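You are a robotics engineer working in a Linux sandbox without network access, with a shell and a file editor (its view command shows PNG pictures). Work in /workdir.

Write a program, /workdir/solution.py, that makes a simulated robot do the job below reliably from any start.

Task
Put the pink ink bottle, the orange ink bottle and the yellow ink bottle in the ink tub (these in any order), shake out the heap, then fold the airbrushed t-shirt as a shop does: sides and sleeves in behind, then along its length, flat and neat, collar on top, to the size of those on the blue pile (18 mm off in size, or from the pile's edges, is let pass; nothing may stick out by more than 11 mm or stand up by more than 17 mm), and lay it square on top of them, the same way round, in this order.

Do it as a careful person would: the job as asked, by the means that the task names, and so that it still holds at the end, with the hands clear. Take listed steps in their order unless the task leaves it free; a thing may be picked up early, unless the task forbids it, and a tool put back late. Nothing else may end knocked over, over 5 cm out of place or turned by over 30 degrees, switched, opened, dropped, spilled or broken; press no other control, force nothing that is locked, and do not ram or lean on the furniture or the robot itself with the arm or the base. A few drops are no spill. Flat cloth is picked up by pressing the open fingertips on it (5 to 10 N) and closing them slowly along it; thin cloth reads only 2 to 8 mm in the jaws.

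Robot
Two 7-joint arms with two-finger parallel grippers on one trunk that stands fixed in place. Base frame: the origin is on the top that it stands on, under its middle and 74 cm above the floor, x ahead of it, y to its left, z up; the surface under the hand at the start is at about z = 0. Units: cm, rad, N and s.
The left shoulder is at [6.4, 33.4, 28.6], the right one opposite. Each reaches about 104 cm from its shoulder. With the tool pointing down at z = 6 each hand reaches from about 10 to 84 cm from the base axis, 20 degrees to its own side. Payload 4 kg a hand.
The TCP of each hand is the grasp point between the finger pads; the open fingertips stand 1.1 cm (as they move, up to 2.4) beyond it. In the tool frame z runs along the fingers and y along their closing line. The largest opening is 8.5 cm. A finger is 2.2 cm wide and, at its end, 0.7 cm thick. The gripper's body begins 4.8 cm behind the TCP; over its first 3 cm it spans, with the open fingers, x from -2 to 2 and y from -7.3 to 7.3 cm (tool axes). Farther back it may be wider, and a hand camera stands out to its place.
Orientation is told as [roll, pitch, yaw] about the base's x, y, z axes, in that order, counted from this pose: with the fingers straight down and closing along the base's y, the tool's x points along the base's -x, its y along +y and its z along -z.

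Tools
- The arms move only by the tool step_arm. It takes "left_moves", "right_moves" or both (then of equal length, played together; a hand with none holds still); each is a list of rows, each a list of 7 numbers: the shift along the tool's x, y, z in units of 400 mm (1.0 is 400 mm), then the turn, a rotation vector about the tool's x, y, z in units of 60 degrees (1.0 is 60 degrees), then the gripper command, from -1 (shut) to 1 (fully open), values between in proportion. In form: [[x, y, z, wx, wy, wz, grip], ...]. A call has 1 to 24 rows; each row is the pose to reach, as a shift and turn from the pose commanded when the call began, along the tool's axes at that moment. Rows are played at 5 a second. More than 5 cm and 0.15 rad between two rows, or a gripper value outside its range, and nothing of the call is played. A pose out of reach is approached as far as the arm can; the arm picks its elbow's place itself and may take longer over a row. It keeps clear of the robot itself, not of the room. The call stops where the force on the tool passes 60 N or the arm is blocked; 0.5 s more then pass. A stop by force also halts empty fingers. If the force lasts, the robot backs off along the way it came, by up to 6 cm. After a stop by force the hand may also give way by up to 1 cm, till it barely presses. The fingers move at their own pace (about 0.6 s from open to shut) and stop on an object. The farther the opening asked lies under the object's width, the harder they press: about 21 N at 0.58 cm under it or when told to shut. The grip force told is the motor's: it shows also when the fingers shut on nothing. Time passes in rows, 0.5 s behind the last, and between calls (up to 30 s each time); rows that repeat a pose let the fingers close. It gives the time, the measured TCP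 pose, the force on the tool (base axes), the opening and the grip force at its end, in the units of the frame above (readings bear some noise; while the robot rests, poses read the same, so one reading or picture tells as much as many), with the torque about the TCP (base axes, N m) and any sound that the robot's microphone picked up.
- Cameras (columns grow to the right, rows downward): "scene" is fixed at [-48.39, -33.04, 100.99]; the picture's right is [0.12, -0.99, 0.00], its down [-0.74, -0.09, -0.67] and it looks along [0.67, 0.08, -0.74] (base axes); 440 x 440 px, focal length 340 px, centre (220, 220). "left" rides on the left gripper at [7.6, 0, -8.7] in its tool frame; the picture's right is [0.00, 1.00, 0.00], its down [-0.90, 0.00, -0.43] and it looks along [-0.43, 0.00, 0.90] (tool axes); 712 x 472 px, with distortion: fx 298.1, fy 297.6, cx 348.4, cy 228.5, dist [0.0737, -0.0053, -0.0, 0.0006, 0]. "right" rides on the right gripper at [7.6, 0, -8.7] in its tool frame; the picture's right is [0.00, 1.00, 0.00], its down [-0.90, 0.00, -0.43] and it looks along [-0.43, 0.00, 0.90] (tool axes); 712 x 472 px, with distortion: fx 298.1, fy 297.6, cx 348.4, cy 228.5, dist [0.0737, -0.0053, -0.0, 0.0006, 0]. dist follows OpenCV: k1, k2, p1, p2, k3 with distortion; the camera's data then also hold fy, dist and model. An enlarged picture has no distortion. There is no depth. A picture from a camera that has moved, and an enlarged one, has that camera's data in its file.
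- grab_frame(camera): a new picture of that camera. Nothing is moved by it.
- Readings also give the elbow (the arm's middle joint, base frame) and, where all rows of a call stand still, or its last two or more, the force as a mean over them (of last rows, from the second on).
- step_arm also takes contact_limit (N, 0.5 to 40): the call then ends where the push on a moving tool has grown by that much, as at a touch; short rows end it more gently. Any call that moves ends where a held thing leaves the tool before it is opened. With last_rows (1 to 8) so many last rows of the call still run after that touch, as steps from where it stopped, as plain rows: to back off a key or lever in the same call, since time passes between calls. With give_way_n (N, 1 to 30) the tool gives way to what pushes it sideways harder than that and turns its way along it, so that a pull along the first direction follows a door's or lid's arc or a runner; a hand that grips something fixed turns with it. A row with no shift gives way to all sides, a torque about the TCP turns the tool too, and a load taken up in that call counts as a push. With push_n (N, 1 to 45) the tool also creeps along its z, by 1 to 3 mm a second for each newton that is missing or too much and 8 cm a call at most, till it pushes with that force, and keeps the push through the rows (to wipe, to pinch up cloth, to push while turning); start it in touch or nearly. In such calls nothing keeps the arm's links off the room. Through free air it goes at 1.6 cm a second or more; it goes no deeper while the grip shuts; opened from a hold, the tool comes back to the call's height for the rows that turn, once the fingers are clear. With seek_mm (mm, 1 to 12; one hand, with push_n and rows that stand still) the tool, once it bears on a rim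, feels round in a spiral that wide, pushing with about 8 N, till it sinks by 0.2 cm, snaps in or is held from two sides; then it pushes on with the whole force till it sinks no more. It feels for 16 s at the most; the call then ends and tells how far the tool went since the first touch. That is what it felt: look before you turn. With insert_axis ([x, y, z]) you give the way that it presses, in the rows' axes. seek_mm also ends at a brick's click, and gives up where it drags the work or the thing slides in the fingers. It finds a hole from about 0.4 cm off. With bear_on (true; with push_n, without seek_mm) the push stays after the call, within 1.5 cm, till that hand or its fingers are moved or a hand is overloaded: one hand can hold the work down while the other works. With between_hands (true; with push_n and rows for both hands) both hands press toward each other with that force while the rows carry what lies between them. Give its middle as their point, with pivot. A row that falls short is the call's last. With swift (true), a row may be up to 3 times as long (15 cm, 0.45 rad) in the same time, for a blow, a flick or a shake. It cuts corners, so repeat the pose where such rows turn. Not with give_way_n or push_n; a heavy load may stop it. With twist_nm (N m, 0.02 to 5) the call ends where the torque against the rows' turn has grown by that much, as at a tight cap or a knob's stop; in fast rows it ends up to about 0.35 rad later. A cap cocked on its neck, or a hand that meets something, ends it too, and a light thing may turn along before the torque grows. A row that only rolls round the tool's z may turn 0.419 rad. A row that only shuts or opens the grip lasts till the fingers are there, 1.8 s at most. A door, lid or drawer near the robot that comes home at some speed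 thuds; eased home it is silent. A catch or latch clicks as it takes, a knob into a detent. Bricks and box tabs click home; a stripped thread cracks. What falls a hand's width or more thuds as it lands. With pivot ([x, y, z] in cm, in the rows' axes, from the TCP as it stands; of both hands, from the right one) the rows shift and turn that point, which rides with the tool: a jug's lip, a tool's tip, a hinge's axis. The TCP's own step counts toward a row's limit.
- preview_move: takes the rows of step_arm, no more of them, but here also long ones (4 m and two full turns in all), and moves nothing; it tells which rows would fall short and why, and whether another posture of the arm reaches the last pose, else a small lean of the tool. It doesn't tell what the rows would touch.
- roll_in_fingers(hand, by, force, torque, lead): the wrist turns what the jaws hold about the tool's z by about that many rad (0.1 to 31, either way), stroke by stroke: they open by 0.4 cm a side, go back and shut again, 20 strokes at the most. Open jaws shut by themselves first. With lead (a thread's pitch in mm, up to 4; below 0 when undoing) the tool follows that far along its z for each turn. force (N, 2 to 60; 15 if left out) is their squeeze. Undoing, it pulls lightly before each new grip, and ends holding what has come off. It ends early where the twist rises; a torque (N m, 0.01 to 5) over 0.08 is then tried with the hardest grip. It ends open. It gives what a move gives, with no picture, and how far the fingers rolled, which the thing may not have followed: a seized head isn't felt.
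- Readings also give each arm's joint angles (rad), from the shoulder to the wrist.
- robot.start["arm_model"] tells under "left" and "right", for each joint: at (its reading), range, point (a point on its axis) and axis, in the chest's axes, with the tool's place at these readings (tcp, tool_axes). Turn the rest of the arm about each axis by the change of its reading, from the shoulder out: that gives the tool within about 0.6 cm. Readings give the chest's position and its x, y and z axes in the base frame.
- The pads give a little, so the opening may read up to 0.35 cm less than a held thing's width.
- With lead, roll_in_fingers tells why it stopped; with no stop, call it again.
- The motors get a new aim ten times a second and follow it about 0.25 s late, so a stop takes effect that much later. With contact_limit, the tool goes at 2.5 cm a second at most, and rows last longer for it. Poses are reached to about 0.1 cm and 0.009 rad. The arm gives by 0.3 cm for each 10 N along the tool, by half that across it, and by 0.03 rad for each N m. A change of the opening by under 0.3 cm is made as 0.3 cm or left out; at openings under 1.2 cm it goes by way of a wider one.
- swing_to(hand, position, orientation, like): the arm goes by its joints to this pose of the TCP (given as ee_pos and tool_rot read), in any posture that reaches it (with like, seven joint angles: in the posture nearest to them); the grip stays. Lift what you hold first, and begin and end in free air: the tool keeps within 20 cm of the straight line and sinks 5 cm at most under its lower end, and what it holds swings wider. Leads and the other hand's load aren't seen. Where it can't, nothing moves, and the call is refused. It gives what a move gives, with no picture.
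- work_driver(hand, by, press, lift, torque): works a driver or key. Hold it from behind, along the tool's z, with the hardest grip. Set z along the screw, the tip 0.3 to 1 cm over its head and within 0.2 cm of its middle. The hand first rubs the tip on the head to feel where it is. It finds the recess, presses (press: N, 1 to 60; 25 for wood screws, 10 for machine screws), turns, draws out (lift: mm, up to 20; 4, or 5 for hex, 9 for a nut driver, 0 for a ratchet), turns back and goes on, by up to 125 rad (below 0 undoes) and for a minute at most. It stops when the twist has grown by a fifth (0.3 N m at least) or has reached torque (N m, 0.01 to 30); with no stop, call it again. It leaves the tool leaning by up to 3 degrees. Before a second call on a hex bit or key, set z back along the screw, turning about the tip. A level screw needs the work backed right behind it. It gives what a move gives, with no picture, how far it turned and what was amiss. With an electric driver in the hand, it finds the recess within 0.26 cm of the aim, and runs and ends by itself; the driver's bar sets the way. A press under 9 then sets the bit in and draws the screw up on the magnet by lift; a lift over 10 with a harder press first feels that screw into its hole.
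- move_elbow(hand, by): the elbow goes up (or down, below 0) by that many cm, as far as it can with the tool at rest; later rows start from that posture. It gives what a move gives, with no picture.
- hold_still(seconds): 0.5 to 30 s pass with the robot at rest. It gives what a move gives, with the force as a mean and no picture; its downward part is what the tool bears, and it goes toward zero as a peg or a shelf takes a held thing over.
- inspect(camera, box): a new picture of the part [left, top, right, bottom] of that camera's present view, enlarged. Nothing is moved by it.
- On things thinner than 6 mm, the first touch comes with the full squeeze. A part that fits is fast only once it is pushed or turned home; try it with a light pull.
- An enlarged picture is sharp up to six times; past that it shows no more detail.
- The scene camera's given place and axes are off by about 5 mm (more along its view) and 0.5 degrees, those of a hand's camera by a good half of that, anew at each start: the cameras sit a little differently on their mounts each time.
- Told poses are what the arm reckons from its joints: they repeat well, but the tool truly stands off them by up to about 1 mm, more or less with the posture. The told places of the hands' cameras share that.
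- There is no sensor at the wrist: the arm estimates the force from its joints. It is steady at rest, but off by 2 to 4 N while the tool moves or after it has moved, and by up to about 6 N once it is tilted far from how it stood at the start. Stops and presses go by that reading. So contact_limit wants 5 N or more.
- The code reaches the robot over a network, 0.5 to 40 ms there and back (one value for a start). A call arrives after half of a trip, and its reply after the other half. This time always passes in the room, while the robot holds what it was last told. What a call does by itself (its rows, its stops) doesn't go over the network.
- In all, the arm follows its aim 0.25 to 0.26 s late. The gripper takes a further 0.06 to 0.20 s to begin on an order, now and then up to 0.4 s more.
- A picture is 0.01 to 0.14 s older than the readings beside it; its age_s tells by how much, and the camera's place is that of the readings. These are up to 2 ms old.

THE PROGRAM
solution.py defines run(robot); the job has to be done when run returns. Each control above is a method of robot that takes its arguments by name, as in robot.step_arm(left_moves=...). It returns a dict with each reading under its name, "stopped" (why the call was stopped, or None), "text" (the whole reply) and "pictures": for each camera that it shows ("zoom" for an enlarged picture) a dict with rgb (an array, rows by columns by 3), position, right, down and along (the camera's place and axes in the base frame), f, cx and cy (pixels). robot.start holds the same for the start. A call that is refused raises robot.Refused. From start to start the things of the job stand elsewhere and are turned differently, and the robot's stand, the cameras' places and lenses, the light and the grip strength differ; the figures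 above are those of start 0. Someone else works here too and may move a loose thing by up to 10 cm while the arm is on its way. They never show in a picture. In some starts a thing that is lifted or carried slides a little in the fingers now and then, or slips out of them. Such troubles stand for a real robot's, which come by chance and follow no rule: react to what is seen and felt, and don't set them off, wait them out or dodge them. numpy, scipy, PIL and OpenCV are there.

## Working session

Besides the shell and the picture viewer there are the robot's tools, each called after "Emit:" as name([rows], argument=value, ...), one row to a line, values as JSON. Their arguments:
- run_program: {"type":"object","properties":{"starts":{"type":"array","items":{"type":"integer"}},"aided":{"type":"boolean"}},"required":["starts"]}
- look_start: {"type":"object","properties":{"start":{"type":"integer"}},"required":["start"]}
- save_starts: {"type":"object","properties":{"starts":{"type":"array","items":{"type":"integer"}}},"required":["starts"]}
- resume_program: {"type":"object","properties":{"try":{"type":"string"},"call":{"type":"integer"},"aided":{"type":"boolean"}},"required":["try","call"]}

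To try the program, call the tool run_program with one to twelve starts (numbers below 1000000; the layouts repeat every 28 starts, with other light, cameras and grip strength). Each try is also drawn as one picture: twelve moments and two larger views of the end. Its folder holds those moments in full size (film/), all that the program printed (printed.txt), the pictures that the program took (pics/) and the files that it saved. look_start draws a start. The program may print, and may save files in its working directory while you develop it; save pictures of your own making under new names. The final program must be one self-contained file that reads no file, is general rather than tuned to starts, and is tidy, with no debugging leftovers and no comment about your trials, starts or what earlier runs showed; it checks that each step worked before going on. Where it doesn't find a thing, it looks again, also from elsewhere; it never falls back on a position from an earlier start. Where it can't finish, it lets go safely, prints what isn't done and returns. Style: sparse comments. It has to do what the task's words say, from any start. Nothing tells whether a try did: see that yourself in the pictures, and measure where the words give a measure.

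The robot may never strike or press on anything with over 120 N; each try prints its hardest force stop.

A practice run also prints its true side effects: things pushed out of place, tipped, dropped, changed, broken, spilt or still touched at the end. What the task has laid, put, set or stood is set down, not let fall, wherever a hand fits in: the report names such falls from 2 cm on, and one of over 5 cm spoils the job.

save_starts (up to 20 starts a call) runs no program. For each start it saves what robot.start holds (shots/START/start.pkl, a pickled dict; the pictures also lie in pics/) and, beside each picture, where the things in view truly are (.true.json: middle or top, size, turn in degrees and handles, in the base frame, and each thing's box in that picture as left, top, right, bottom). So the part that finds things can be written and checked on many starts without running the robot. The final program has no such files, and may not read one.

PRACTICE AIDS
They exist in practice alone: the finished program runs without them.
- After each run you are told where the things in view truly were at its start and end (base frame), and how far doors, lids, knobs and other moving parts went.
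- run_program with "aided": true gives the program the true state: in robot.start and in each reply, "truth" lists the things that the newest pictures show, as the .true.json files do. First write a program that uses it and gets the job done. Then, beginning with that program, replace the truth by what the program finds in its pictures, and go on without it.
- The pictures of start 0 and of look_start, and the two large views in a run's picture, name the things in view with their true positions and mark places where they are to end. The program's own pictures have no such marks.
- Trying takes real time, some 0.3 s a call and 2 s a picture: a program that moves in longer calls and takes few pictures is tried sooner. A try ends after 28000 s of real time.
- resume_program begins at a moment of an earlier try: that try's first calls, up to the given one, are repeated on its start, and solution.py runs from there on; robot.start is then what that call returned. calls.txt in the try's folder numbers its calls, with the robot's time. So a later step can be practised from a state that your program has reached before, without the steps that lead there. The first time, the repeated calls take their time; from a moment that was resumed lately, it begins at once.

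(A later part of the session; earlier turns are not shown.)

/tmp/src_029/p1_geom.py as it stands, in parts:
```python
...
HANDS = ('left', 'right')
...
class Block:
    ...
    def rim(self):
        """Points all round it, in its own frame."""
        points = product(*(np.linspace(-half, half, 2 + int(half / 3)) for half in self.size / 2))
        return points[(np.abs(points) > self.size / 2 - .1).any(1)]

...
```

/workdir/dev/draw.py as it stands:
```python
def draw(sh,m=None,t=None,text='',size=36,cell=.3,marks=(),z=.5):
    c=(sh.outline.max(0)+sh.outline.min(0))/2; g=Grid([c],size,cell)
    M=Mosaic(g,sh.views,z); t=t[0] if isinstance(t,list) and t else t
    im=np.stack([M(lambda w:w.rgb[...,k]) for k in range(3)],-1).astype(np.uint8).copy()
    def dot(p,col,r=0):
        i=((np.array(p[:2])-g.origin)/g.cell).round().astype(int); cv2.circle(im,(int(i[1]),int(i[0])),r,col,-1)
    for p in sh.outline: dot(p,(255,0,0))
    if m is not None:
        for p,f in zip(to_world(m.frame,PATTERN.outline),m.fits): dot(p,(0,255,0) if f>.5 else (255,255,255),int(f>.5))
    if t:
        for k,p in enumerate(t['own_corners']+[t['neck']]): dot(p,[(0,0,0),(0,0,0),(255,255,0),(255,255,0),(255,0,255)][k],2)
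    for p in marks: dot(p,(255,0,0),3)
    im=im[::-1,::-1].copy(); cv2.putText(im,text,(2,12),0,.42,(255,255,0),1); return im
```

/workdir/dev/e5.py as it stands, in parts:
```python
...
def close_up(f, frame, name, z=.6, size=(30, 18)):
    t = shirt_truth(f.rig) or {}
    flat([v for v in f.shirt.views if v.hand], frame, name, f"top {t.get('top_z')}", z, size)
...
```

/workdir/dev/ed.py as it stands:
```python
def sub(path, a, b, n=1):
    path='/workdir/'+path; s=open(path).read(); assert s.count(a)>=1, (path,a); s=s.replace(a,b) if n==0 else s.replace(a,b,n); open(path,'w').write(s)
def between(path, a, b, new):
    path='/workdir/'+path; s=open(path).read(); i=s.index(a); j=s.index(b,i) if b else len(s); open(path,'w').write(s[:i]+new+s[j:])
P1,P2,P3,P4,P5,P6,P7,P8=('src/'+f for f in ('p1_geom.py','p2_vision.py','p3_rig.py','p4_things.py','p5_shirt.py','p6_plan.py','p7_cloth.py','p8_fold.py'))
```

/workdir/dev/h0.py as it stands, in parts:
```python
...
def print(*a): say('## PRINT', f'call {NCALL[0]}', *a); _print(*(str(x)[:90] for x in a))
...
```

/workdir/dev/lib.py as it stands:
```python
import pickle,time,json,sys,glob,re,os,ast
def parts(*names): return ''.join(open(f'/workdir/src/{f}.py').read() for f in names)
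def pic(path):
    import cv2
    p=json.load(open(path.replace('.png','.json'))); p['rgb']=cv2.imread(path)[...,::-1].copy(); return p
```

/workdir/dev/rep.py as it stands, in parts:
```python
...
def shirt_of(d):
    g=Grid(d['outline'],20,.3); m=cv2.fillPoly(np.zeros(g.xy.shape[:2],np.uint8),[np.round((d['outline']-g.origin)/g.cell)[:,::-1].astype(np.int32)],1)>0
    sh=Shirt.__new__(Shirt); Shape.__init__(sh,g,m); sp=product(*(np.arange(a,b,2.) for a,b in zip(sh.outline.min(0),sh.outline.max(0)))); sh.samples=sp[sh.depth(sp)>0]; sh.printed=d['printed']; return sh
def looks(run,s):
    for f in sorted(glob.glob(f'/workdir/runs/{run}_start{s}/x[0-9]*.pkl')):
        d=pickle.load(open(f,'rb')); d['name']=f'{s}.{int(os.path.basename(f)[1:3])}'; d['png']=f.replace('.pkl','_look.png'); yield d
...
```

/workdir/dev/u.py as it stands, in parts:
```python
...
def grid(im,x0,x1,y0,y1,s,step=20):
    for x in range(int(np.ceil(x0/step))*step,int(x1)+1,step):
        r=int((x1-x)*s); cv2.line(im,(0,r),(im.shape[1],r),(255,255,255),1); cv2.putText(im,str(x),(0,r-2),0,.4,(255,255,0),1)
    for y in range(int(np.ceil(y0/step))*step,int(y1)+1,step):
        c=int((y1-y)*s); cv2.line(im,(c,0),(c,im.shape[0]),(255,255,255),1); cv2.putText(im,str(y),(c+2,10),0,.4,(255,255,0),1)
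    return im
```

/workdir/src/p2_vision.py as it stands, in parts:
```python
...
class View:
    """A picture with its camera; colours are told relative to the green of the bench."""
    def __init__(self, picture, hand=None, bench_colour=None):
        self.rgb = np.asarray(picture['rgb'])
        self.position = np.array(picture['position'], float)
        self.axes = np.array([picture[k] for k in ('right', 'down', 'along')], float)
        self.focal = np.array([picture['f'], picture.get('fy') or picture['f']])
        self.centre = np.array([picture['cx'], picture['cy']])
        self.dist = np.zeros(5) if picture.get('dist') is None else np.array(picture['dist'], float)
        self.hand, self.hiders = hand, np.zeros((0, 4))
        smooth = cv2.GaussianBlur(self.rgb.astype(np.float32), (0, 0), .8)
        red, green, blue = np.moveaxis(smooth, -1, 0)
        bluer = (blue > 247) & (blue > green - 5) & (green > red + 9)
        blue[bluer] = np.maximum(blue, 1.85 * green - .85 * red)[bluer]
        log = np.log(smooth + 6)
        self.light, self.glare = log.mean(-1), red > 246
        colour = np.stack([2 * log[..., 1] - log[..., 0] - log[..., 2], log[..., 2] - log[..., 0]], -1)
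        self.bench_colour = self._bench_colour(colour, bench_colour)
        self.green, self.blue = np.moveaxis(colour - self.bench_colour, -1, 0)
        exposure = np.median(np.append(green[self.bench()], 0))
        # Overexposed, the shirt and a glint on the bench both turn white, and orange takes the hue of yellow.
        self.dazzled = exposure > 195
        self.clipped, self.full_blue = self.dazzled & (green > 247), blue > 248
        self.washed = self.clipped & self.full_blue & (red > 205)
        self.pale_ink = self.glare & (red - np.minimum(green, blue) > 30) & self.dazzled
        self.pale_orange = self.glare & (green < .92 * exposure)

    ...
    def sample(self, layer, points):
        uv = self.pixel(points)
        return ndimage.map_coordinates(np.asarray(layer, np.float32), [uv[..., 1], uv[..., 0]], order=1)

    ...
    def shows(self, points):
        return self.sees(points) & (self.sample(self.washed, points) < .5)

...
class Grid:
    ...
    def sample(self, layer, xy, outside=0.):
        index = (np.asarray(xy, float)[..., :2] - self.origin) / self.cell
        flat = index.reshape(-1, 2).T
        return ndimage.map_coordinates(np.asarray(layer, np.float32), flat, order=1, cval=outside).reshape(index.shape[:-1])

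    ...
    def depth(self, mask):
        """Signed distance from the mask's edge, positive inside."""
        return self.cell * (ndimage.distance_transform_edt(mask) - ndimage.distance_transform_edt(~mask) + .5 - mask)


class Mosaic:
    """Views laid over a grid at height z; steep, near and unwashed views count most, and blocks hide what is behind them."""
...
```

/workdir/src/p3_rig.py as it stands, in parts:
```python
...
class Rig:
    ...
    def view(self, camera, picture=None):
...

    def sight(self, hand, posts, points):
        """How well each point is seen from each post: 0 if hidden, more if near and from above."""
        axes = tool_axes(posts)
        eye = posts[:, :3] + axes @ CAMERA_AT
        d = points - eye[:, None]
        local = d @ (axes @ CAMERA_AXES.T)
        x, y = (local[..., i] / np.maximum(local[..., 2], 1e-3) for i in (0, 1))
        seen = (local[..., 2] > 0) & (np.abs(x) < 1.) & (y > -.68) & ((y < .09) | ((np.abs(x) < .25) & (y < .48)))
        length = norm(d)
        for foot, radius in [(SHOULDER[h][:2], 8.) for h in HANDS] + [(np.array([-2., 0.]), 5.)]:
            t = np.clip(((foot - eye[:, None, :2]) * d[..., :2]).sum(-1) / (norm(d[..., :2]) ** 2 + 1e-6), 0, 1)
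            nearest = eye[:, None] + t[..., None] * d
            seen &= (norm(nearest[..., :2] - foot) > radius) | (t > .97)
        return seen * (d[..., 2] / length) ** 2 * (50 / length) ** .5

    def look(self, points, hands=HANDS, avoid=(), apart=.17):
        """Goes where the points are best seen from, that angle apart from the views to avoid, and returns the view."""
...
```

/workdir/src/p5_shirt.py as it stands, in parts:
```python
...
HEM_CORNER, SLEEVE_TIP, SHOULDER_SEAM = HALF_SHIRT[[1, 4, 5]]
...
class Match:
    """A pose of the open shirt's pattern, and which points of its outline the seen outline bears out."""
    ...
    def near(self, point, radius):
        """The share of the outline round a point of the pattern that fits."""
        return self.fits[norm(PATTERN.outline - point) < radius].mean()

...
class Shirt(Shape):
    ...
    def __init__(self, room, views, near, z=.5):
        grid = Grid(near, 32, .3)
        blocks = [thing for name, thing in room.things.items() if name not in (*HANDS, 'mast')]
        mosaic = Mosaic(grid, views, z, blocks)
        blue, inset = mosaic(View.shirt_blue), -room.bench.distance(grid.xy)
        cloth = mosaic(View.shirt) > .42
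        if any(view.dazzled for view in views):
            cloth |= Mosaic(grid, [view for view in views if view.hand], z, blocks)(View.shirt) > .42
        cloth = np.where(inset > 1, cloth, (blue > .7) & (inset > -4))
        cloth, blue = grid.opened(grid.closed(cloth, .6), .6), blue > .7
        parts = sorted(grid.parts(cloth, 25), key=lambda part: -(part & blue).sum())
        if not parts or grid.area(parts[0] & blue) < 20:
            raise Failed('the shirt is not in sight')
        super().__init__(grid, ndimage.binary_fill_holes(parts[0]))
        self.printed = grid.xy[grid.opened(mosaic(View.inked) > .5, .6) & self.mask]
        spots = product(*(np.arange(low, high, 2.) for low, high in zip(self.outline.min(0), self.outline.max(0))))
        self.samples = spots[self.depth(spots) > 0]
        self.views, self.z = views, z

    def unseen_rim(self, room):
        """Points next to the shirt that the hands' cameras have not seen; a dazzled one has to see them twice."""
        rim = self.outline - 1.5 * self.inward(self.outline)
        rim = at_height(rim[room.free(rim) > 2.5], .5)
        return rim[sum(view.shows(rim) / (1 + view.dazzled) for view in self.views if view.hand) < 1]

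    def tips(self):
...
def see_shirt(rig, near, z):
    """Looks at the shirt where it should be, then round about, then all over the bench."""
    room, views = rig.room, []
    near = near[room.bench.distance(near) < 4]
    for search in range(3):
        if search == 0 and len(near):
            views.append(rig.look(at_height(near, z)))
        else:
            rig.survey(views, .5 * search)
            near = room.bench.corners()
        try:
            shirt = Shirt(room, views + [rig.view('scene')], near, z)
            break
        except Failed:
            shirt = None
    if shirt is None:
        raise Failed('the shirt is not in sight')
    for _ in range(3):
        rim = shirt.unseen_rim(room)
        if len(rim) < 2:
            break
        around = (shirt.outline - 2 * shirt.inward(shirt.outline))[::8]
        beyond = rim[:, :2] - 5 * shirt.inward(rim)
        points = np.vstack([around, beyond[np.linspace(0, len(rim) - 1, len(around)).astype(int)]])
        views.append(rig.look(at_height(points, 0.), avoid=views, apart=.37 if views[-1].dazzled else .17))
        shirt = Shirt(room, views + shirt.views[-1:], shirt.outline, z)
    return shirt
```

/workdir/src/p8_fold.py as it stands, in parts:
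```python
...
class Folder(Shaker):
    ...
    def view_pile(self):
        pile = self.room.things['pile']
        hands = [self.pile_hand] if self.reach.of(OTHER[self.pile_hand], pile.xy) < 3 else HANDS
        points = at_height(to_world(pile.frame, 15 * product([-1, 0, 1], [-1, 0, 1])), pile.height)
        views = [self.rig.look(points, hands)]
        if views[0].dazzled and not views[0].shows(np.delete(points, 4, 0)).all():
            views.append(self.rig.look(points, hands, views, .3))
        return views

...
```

View /tmp/a.png

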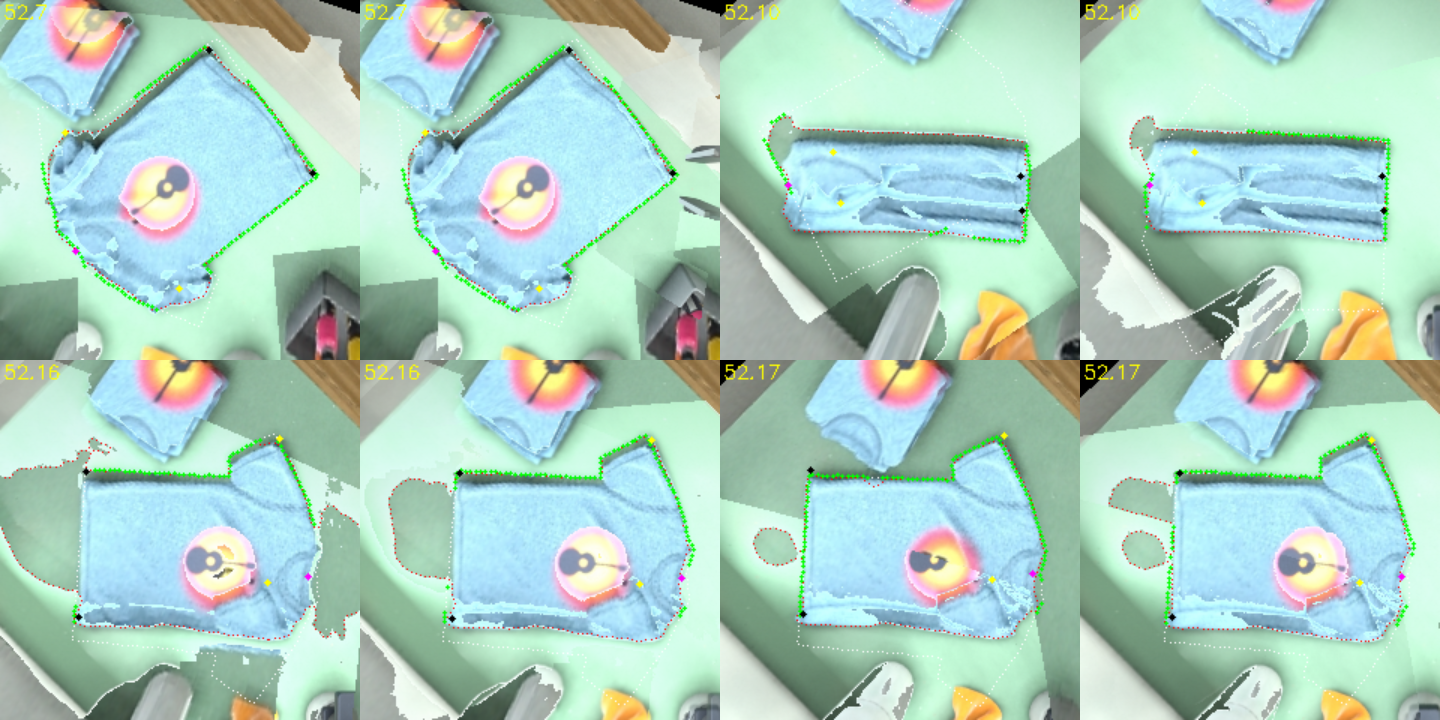

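```bash
cd /workdir/dev; cat > /tmp/e2.py <<'E'
exec(open('/workdir/dev/ed.py').read())
sub(P2, """        self.washed = self.clipped & self.full_blue & (red > 205)
""", """        self.pale = self.clipped & (red > 205)
        self.washed = self.pale & self.full_blue
""")
sub(P2, "the shirt and a glint on the bench both turn white", "the shirt and a pool of light on the bench both turn white")
sub(P2, "(self.sample(self.washed, points) < .5)", "(self.sample(self.pale, points) < .5)")
sub(P5, """            cloth |= Mosaic(grid, [view for view in views if view.hand], z, blocks)(View.shirt) > .42
""", """            close_up = Mosaic(grid, [view for view in views if view.hand], z, blocks)
            cloth |= (close_up(View.shirt) > .42) & (grid.depth(cloth) > -3.5)
""")
sub(P5, """        return rim[sum(view.shows(rim) / (1 + view.dazzled) for view in self.views if view.hand) < 1]
""", """        return rim[~np.any([view.shows(rim) for view in self.views if view.hand], 0)]
""")
sub(P5, "that the hands' cameras have not seen; a dazzled one has to see them twice.", "that the hands' cameras have not shown.")
sub(P5, "avoid=views, apart=.37 if views[-1].dazzled else .17))", "rig.undazzled() if views[-1].dazzled else HANDS, views))")
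sub(P3, """    def sight(self, hand, posts, points):""", """    def undazzled(self):
        return [hand for hand in HANDS if not self.dazzled[hand]] or HANDS

    def sight(self, hand, posts, points):""")
sub(P8, """        if views[0].dazzled and not views[0].shows(np.delete(points, 4, 0)).all():
            views.append(self.rig.look(points, hands, views, .3))
""", """        if views[0].dazzled and not views[0].shows(np.delete(points, 4, 0)).all():
            views.append(self.rig.look(points, self.rig.undazzled(), views))
""")
E
python /tmp/e2.py; python t_c.py 029 52; cat /tmp/pipeA.txt /tmp/pipeB.txt | cut -c1-180
```

```text
52.6 240_right.png 1322 64 115 0.72 6
52.7 275_right.png 1636 106 112 0.88 46
52.8 298_right.png 1628 122 125 0.87 3
52.9 314_right.png 1396 104 0 0.75 6
52.10 328_right.png 1007 46 0 0.54 23
52.12 333_right.png 967 55 0 0.54 9
52.13 365_right.png 717 47 0 0.39 0
52.14 392_right.png 1044 75 0 0.55 31
52.15 418_right.png 1684 117 0 0.9 6
52.16 440_right.png 1770 39 63 0.83 170
52.17 451_right.png 1491 95 109 0.83 107
52.18 481_right.png 1441 96 131 0.78 0
52.19 502_right.png 1667 138 102 0.9 23
52.20 521_right.png 1681 124 125 0.9 0
52.22 573_right.png 655 39 54 0.35 0
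== 0 init 68s L [126.  64.] R [60. 64.] work (56,28,-99) ('right', 'left') {'l1': 4.4, 'l-1': 4.5, 'r1': 6.0, 'r-1': 4.8} -1.2
 open (150,30,172) fold1 10.4 (151,24,180) run 41 side 3.7 strip>(127,24,-180)>(122,28,120)>(116,36,10) len 3.0 packet>(128,38,10)>(114,38,80) onto 2.6 turn 0.0 15s
 open (104,39,-12) fold1 10.5 (111,24,0) run 41 side 4.9 strip>(135,24,-0)>(116,36,10) len 3.0 packet>(128,38,10)>(114,38,80) onto 2.6 turn 0.0 15s
== 1 init 88s L [130.5  69.3] R [64.5 69. ] work (54,38,-100) ('right', 'left') {'l1': 5.1, 'l-1': 5.2, 'r1': 6.0, 'r-1': 5.6} -1.6
 open (149,29,162) fold1 10.9 (159,26,180) run 41 side 4.0 strip>(135,26,-180)>(124,32,120)>(116,32,0) len 1.6 packet>(128,32,0)>(112,38,110) onto 2.7 turn -0.5 13s
 open (103,44,-22) fold1 11.6 (111,26,0) run 41 side 4.4 strip>(135,26,0)>(116,32,0) len 1.6 packet>(128,32,0)>(112,38,110) onto 2.7 turn -0.5 14s
== 2 init 84s L [60.5 25.3] R [106.7  72.4] work (18,62,-97) ('left', 'right') {'l1': -21.6, 'l-1': -21.6, 'r1': 6.0, 'r-1': 1.8} -2.0
 open (31,61,-8) FAILED no place to lay the shirt 2s
 open (63,60,-142) fold1 2.9 (79,66,180) run 41 side 0.8 strip>(55,67,180)>(53,53,-140) len 4.6 packet>(43,45,-140)>(53,65,90) onto 2.2 turn -0.1 12s
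== 14 init 74s L [65.4 10.6] R [112.1  57.3] work (39,56,-71) ('left', 'right') {'l1': 4.5, 'l-1': 6.0, 'r1': 6.0, 'r-1': 5.0} -1.3
 open (33,58,-8) fold1 10.6 (32,64,-10) run 41 side 4.3 strip>(56,60,-10)>(51,52,100) len 3.5 packet>(49,64,100)>(71,62,80) onto 1.8 turn 0.5 12s
 open (82,59,178) fold1 10.7 (79,56,170) run 41 side 5.7 strip>(55,61,170) len 3.7 packet>(43,63,170)>(71,62,80) onto 1.8 turn 0.5 10s
== 15 init 79s L [64.5 31. ] R [130.5  31. ] work (61,64,-90) ('left', 'right') {'l1': -1.3, 'l-1': 6.0, 'r1': -21.6, 'r-1': -21.6} -1.4
 open (108,59,2) fold1 -2.3 (111,62,0) run 29 side 3.8 strip>(135,62,0) len 4.8 packet>(147,62,0)>(136,67,90) onto 1.3 turn -0.0 10s
 open (157,59,178) FAILED no place to lay the shirt 2s
== 16 init 94s L [121.   68.5] R [55.  68.5] work (48,32,-88) ('right', 'left') {'l1': 6.0, 'l-1': 5.2, 'r1': 5.0, 'r-1': 5.0} -1.9
 open (150,30,172) fold1 10.1 (151,26,180) run 41 side 3.4 strip>(127,26,-180)>(112,34,-100) len -0.0 packet>(110,22,-100)>(114,40,90) onto 2.0 turn 0.0 7s
 open (104,37,-12) fold1 8.5 (105,26,0) run 41 side 4.9 strip>(129,26,-0)>(120,30,-60)>(112,34,-100) len -0.0 packet>(110,22,-100)>(114,40,90) onto 2.0 turn 0.0 9s
== 17 init 117s L [136.  64.] R [70. 64.] work (54,32,-90) ('right', 'left') {'l1': 5.0, 'l-1': 6.0, 'r1': 5.9, 'r-1': 3.1} -2.5
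 open (156,32,172) fold1 12.2 (159,24,180) run 41 side 4.2 strip>(135,24,-180)>(124,32,-70)>(122,32,-30) len 3.2 packet>(133,26,-30)>(104,30,90) onto 1.9 turn -0.0 9s
 open (105,44,-22) fold1 7.1 (111,22,0) run 41 side 3.4 strip>(135,22,-0) len 3.1 packet>(148,22,-0)>(124,42,90) onto 1.8 turn -0.0 10s
== 18 init 97s L [121.   68.5] R [55.  68.5] work (42,32,-78) ('right', 'left') {'l1': 5.7, 'l-1': 5.4, 'r1': 6.0, 'r-1': 5.8} -2.6
 open (146,30,172) fold1 11.8 (147,26,180) run 41 side 4.1 strip>(123,26,-180)>(120,30,-100)>(120,30,-79) len -1.4 packet>(122,18,-79)>(108,32,70) onto 1.8 turn 0.5 9s
 open (101,44,-22) fold1 12.0 (109,26,0) run 41 side 5.7 strip>(133,26,-0)>(92,34,-30) len 4.8 packet>(103,28,-30)>(108,32,70) onto 1.8 turn 0.5 15s
```

View /tmp/a.png

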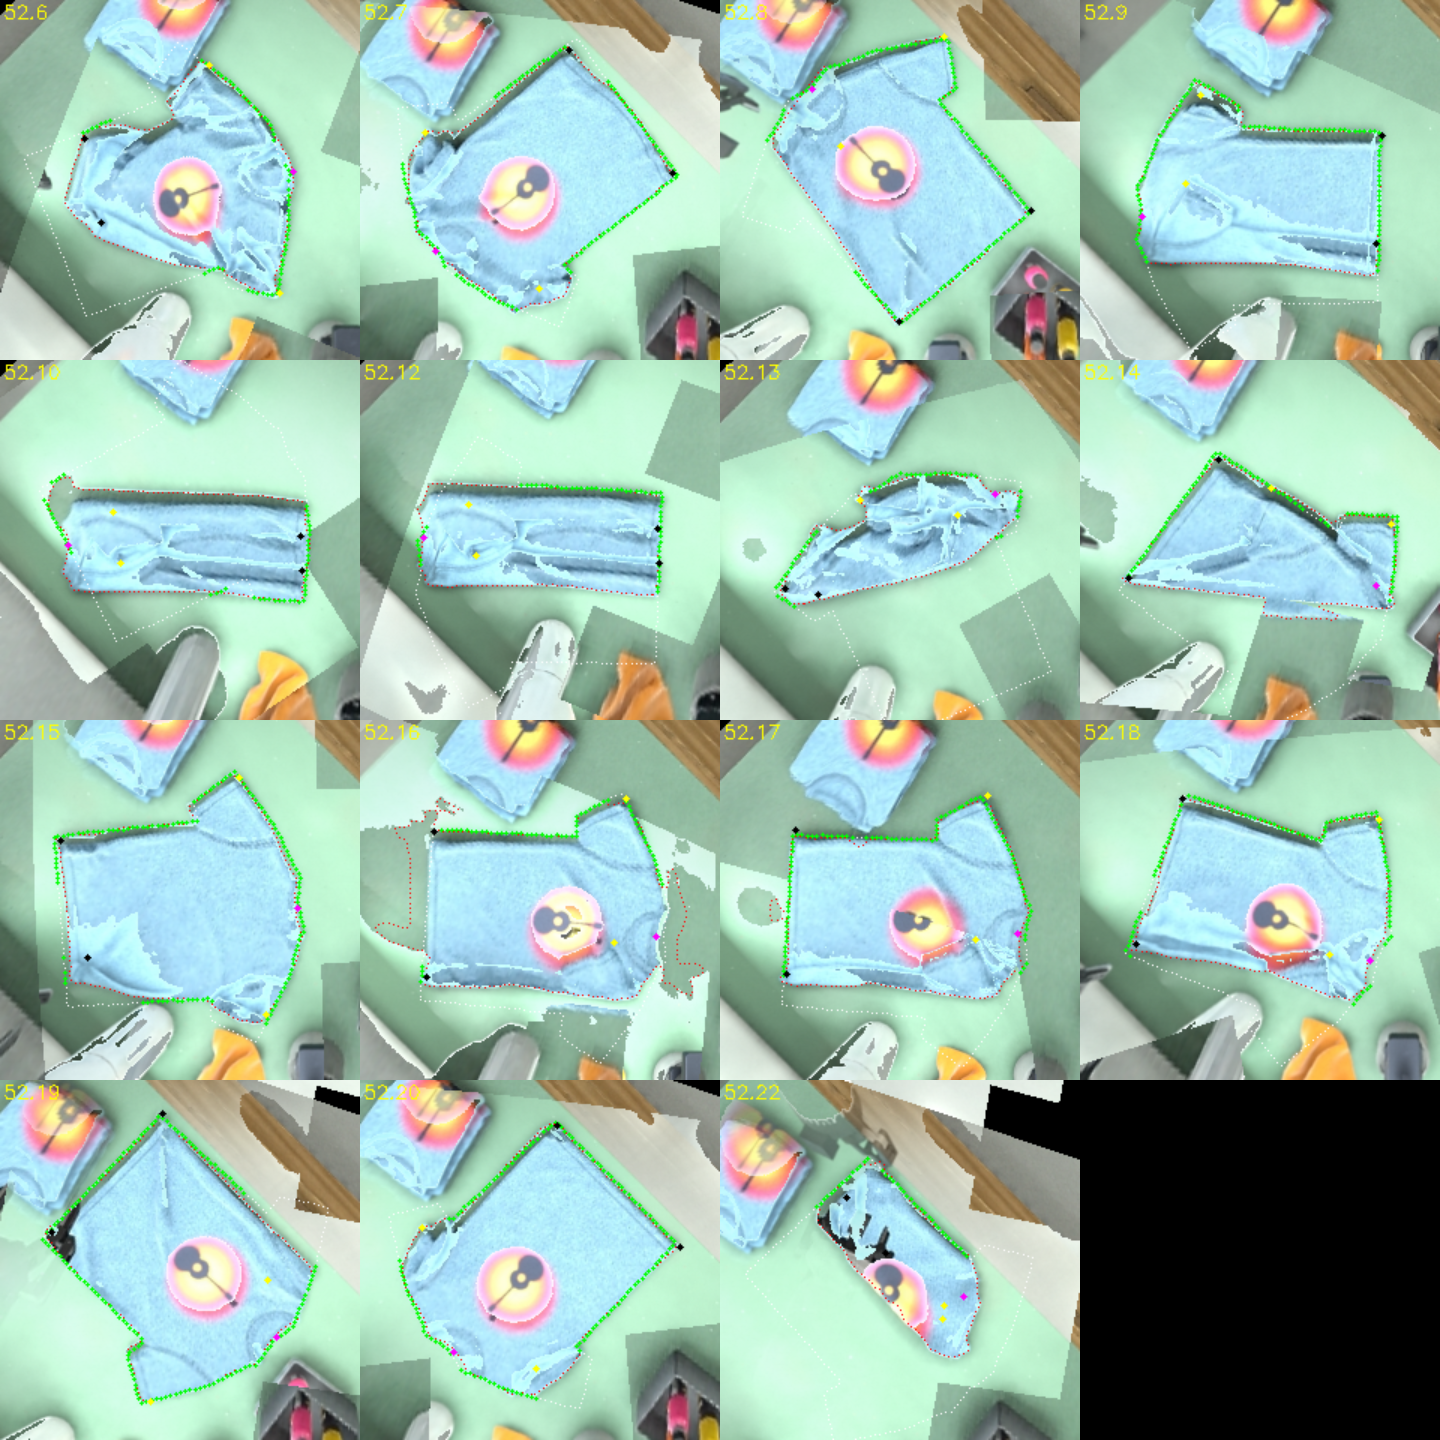

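```bash
cd /workdir; python - <<'E'
import cv2,numpy as np,glob
def g(s,n): return cv2.imread(glob.glob(f'runs/029_start{s}/x{n:02d}_*.png')[0])
def r(im,h=400): return cv2.resize(im,(int(im.shape[1]*h/im.shape[0]),h))
rows=[np.hstack([r(g(35,n)) for n in (6,7,8,9)]),np.hstack([r(g(35,n)) for n in (12,13,15,17)]),np.hstack([r(g(38,n)) for n in (8,9,11,13)])]
w=max(x.shape[1] for x in rows)
cv2.imwrite('/tmp/a.png',np.vstack([np.pad(x,((0,0),(0,w-x.shape[1]),(0,0))) for x in rows]))
E
grep -h "crease -\?1\|MEASURED\|PLACED top" runs/029_start*/log.txt runs/02[4-8]_start*/log.txt | grep -v PLACED | cut -c1-150 | head -80
```

```text
## R=1766 call 132 crease -1 [-0.95  0.66] True 0.93796504 0.8295665 0.0
## MEASURED 147 [48.58 42.36  1.51] [48.93 21.14] taper -1.8462108013937242 out 1.598395915326325 true None 2.6
## MEASURED 162 [32.07 26.07  1.78] [48.68 20.86] taper -1.2310888501742094 out 0.7216089519683884 true None 2.7
## MEASURED 175 [29.51 37.71  1.76] [23.29 21.88] taper -0.1545343137254908 out 0.2469416972458962 true None 3.7
## MEASURED 192 [36.73 11.5   3.11] [23.88 21.48] taper -2.0089460784313693 out 0.28942569217513814 true None 3.7
## R=6436 call 406 crease -1 [2.35 0.39] True 0.9189394 0.9712233 0.0
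## MEASURED 419 [28.27 33.64 -1.77] [47.7  19.69] taper -0.7494686411149885 out 0.9331396755347363 true None 2.9
## MEASURED 431 [42.16 28.55 -2.61] [48.3  19.63] taper -0.6421602787456469 out 0.8152870658211491 true None 2.8
## MEASURED 446 [41.33 22.11 -4.08] [47.62 20.05] taper -1.3274128919860566 out 0.8714381203366983 true None 2.7
## MEASURED 458 [33.75 32.43 -4.11] [23.44 20.11] taper -0.06537990196078122 out 0.14393683252534828 true None 3.7
## MEASURED 472 [35.35 16.64 -2.88] [23.64 20.17] taper 0.08915441176469496 out 0.1263577540778389 true None 3.4
## R=3211 call 215 crease 1 [0.7  1.26] True 0.90894264 0.8930571 0.0
## MEASURED 231 [26.36 40.08 -4.59] [47.9  20.21] taper -0.9125435540069688 out 1.0968369734656918 true None 2.7
## MEASURED 245 [24.23 53.6  -4.61] [24.58 20.89] taper -0.15453431372548346 out 1.274313063927302 true None 4.1
## MEASURED 262 [40.87 15.83 -6.72] [24.45 19.8 ] taper -1.3670343137254966 out 0.25205577779042976 true None 4.0
## R=2420 call 149 crease -1 [0.5  0.44] True 0.57925093 0.81708187 0.0
## MEASURED 163 [ 25.25 -36.95  -1.76] [46.88 19.22] taper -0.7942508710801373 out 1.1026024494523003 true None 2.6
## MEASURED 180 [ 22.78 -50.09  -1.82] [24.84 19.56] taper 0.2318014705882392 out 0.9813953901151073 true None 3.8
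## MEASURED 195 [ 41.32 -38.51  -0.08] [24.76 19.32] taper -0.2793504901960696 out 0.5923427873877625 true None 3.9
## R=2410 call 161 crease -1 [0.66 0.92] True 0.9023987 0.89777076 0.0
## MEASURED 176 [28.53 34.09  4.55] [48.21 19.85] taper -1.3730400696864147 out 0.5026360518141662 true None 2.5
## MEASURED 190 [41.36 26.15  5.89] [47.99 19.81] taper -0.5424564459930197 out 0.5290189403264787 true None 2.6
## MEASURED 202 [42.15 23.88  6.59] [47.93 19.35] taper 0.3591027874564448 out 0.564888323817291 true None 2.6
## MEASURED 215 [42.52 -1.11  7.35] [48.68 19.18] taper 1.4997822299651637 out 0.7376333237048449 true None 2.6
## MEASURED 230 [48.88 10.65  7.31] [24.48 19.87] taper 0.21991421568627273 out 0.6219833993103485 true None 3.8
## MEASURED 244 [42.76  5.04  9.41] [23.77 19.95] taper 0.23180147058823677 out 0.368497349809072 true None 4.7
## R=2273 call 190 crease -1 [1.38 1.53] False 0.8162396 0.9823768 8.0
## R=2548 call 210 crease -1 [2.33 2.42] False 0.49630374 0.99289787 4.0
## R=2792 call 230 crease -1 [3.11 2.49] False 0.5125093 0.99502903 8.0
## R=3789 call 292 crease -1 [2.43 2.05] True 0.7927552 0.99294704 0.0
## MEASURED 310 [51.01  2.22  0.58] [48.54 21.22] taper -1.5192160278745668 out 0.8881992869205195 true None 3.4
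## MEASURED 328 [61.95  9.69  0.55] [24.19 21.49] taper 0.838051470588242 out 0.3326942764736369 true None 4.8
## MEASURED 342 [42.85 -1.16 -0.91] [24.1  21.19] taper 0.4636029411764647 out 0.2644984728827051 true None 4.7
## R=2728 call 177 crease -1 [ 0.07 -1.53] True 0.7699931 0.9547389 4.0
## MEASURED 189 [ 24.76 -37.5   -1.77] [47.61 19.58] taper -1.0680139372822217 out 0.8412972335070101 true None 3.7
## MEASURED 207 [ 21.52 -51.39  -1.77] [24.54 19.93] taper 1.7295955882352876 out 1.0065407058242393 true None 6.1
## MEASURED 222 [ 40.89 -38.16  -0.04] [24.04 19.66] taper 1.1887254901960826 out 0.6010129127967865 true None 5.9
## R=3737 call 223 crease 1 [2.16 0.3 ] True 0.9575956 0.95526177 0.0
## MEASURED 237 [27.83 30.11  1.58] [47.06 20.45] taper -1.080688153310104 out 0.6224294754473014 true None 2.8
## MEASURED 253 [27.61 43.81  1.59] [23.58 20.92] taper -2.1694240196078463 out 0.49171939740179127 true None 5.2
## MEASURED 269 [27.47 15.26  3.33] [24.37 20.6 ] taper -2.900490196078424 out 0.5860759849119432 true None 4.5
## R=2626 call 154 crease -1 [ 0.26 -0.16] True 0.69310755 0.8502292 0.0
## MEASURED 170 [ 25.76 -36.56  -1.78] [46.95 20.17] taper -3.25558362369337 out 1.5230027130114738 true None 3.5
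## MEASURED 184 [ 22.98 -49.06  -1.79] [23.66 21.  ] taper 1.0817401960784274 out 1.0170278260464194 true None 4.1
## MEASURED 198 [ 27.68 -22.6   -1.59] [23.63 20.84] taper -0.21397058823528495 out 0.4587315064519899 true None 4.2
## R=3296 call 274 crease 1 [ 1.09 -0.71] True 0.9543335 0.954861 0.0
## MEASURED 290 [25.03 37.42  1.57] [42.32 15.52] taper -4.33796167247387 out 5.409521896047495 true None 2.5
## MEASURED 3 [35.23  7.58 -1.29] [23.78 22.62] taper -0.0237745098039198 out 0.6113963616483318 true None 3.9
## MEASURED 7 [45.88 -0.55  0.6 ] [48.33 22.21] taper 0.5703397212543554 out 0.5881508793047452 true None 2.8
## MEASURED 22 [57.12  6.95  0.64] [24.4  22.48] taper -1.0341911764705987 out 0.6030732140398065 true None 3.3
## MEASURED 37 [41.74  5.13  0.09] [24.32 22.28] taper -1.0104166666666616 out 0.21236597470229057 true None 3.1
```

View /tmp/a.png

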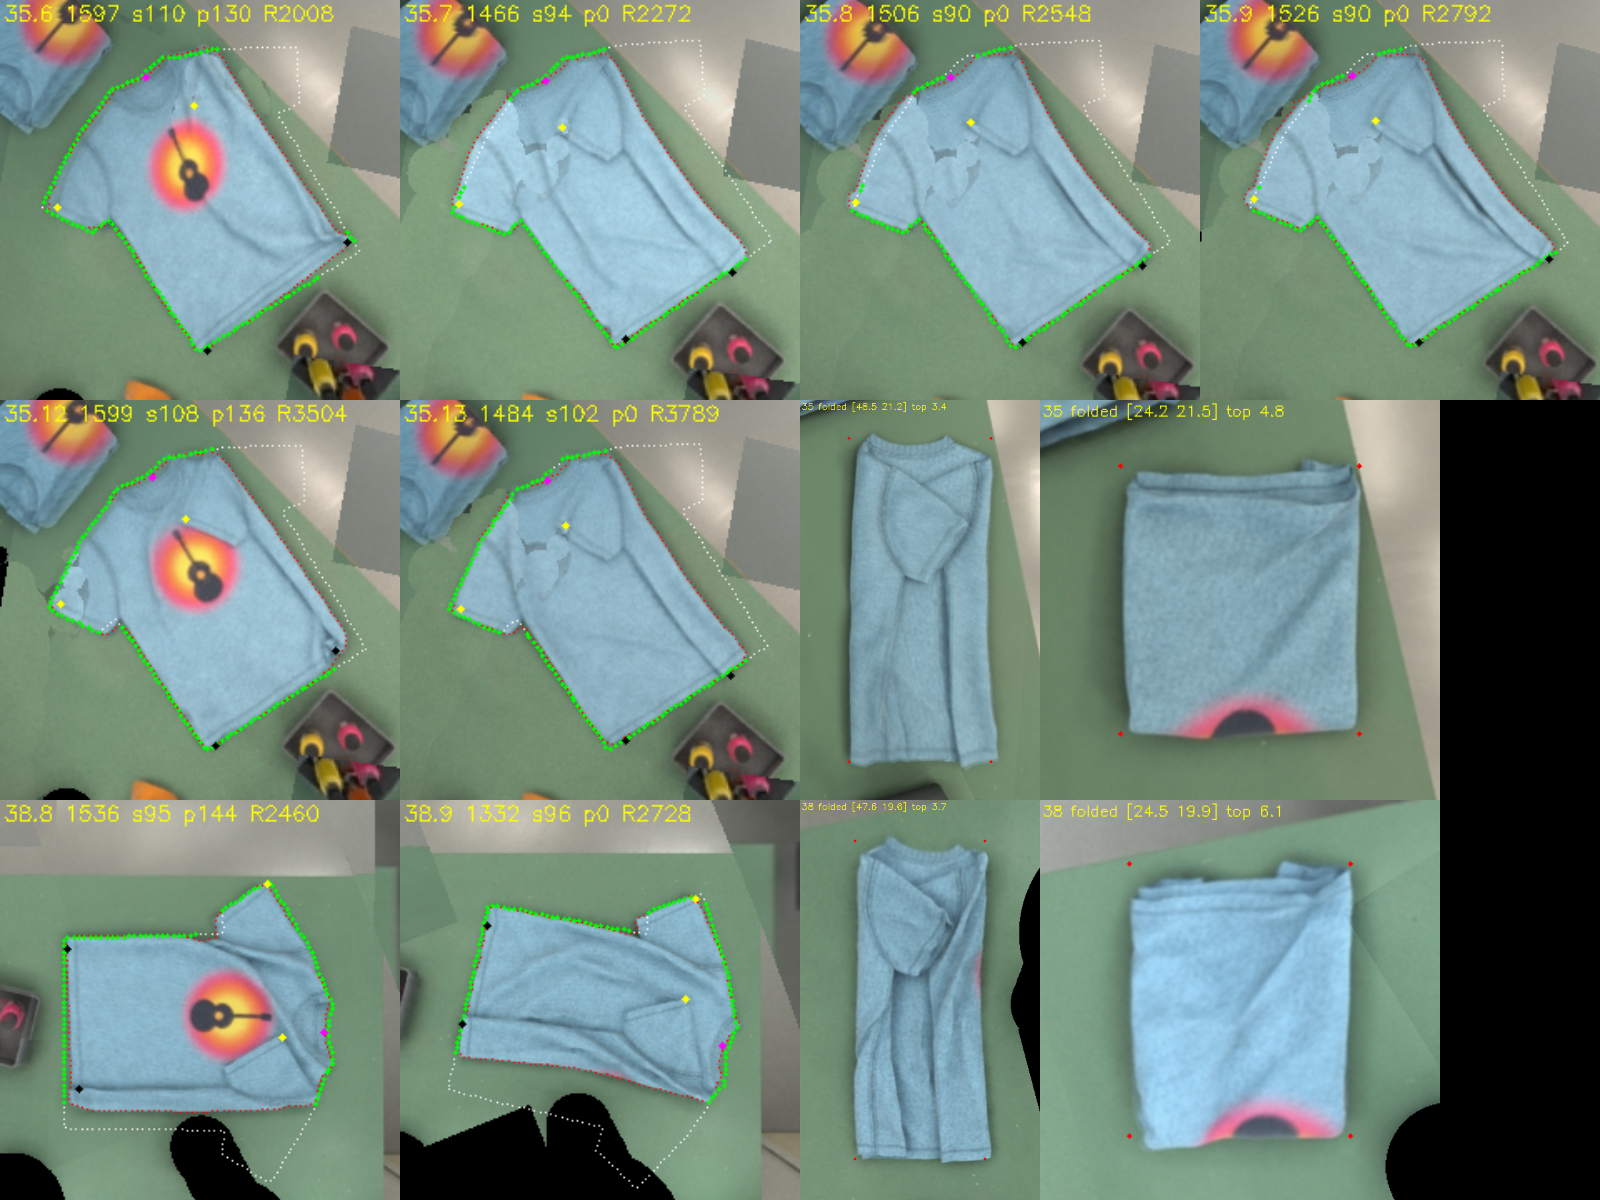

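```bash
cd /workdir/dev; cat > t_a.py <<'E'
from rep import *
parts = ((HEM_CORNER, 8, .55), ([16, 17.4], 8, .65), (SLEEVE_TIP, 8, .5), ([46, 10], 5, .5))
for run in sorted(glob.glob('/workdir/runs/0[12]*_start*')):
    r,s=re.search(r'(\d+)_start(\d+)',run).groups()
    if not os.path.exists(run+'/log.txt'): continue
    T=open(run+'/log.txt').read().splitlines(); want={}
    for i,l in enumerate(T):
        m=re.search(r'call \d+ crease (-?1) (\[.*\]) (True|False)',l)
        if m:
            k=[x for x in T[:i] if x.startswith('## LOOK')][-1].split()[2]; want[f'{s}.{k}']=m.groups()
    for d in looks(r,s) if want else []:
        if d['name'] in want:
            sh=shirt_of(d); m=Match(sh,d['frame']); side=-int(want[d['name']][0])
            print(r,d['name'],*want[d['name']],round(m.score),[float(round(m.near(np.multiply(p,[1,side]),r_),2)) for p,r_,l in parts],round(m.near([48,0],7),2),round(m.near([0,0],9),2),m.stray,d['truth'] and d['truth']['top_z'])
E
python t_a.py
```

```text
029 28.6 -1 [-0.95  0.66] True 96 [0.9300000071525574, 0.9900000095367432, 0.8199999928474426, 0.8299999833106995] 0.95 0.77 0.0 2.5
029 29.23 -1 [2.35 0.39] True 101 [0.9800000190734863, 0.9700000286102295, 0.9200000166893005, 0.6299999952316284] 0.93 0.98 0.0 2.2
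029 30.10 1 [0.7  1.26] True 104 [0.8600000143051147, 0.9900000095367432, 0.9599999785423279, 0.9700000286102295] 0.94 0.9 0.0 2.6
029 31.7 -1 [0.5  0.44] True 97 [0.8999999761581421, 0.9900000095367432, 0.9599999785423279, 0.9300000071525574] 0.61 0.8 0.0 2.1
029 32.8 -1 [0.66 0.92] True 100 [0.9900000095367432, 0.9700000286102295, 0.949999988079071, 0.7200000286102295] 0.94 0.9 0.0 2.4
029 35.7 -1 [1.38 1.53] False 94 [0.9399999976158142, 0.9800000190734863, 0.7300000190734863, 0.44999998807907104] 0.81 0.98 0.0 2.0
029 35.8 -1 [2.33 2.42] False 90 [0.9700000286102295, 0.9800000190734863, 0.6399999856948853, 0.2800000011920929] 0.69 0.98 4.0 2.1
029 35.9 -1 [3.11 2.49] False 92 [0.9700000286102295, 0.9900000095367432, 0.6600000262260437, 0.36000001430511475] 0.62 0.99 0.0 2.1
029 35.13 -1 [2.43 2.05] True 101 [0.9200000166893005, 0.9700000286102295, 0.9599999785423279, 0.8100000023841858] 0.79 0.99 0.0 2.4
029 38.9 -1 [ 0.07 -1.53] True 96 [0.9700000286102295, 0.9900000095367432, 0.7699999809265137, 0.9800000190734863] 0.77 0.97 4.0 3.3
029 45.11 1 [2.16 0.3 ] True 99 [0.9399999976158142, 0.9599999785423279, 0.7400000095367432, 0.9900000095367432] 0.98 0.94 0.0 2.5
029 48.7 -1 [ 0.26 -0.16] True 88 [0.7099999785423279, 0.9800000190734863, 0.7400000095367432, 0.9900000095367432] 0.64 0.86 0.0 2.6
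029 52.9 1 [ 1.09 -0.71] True 101 [0.9700000286102295, 0.9900000095367432, 0.949999988079071, 0.7200000286102295] 0.93 0.96 0.0 2.9
```

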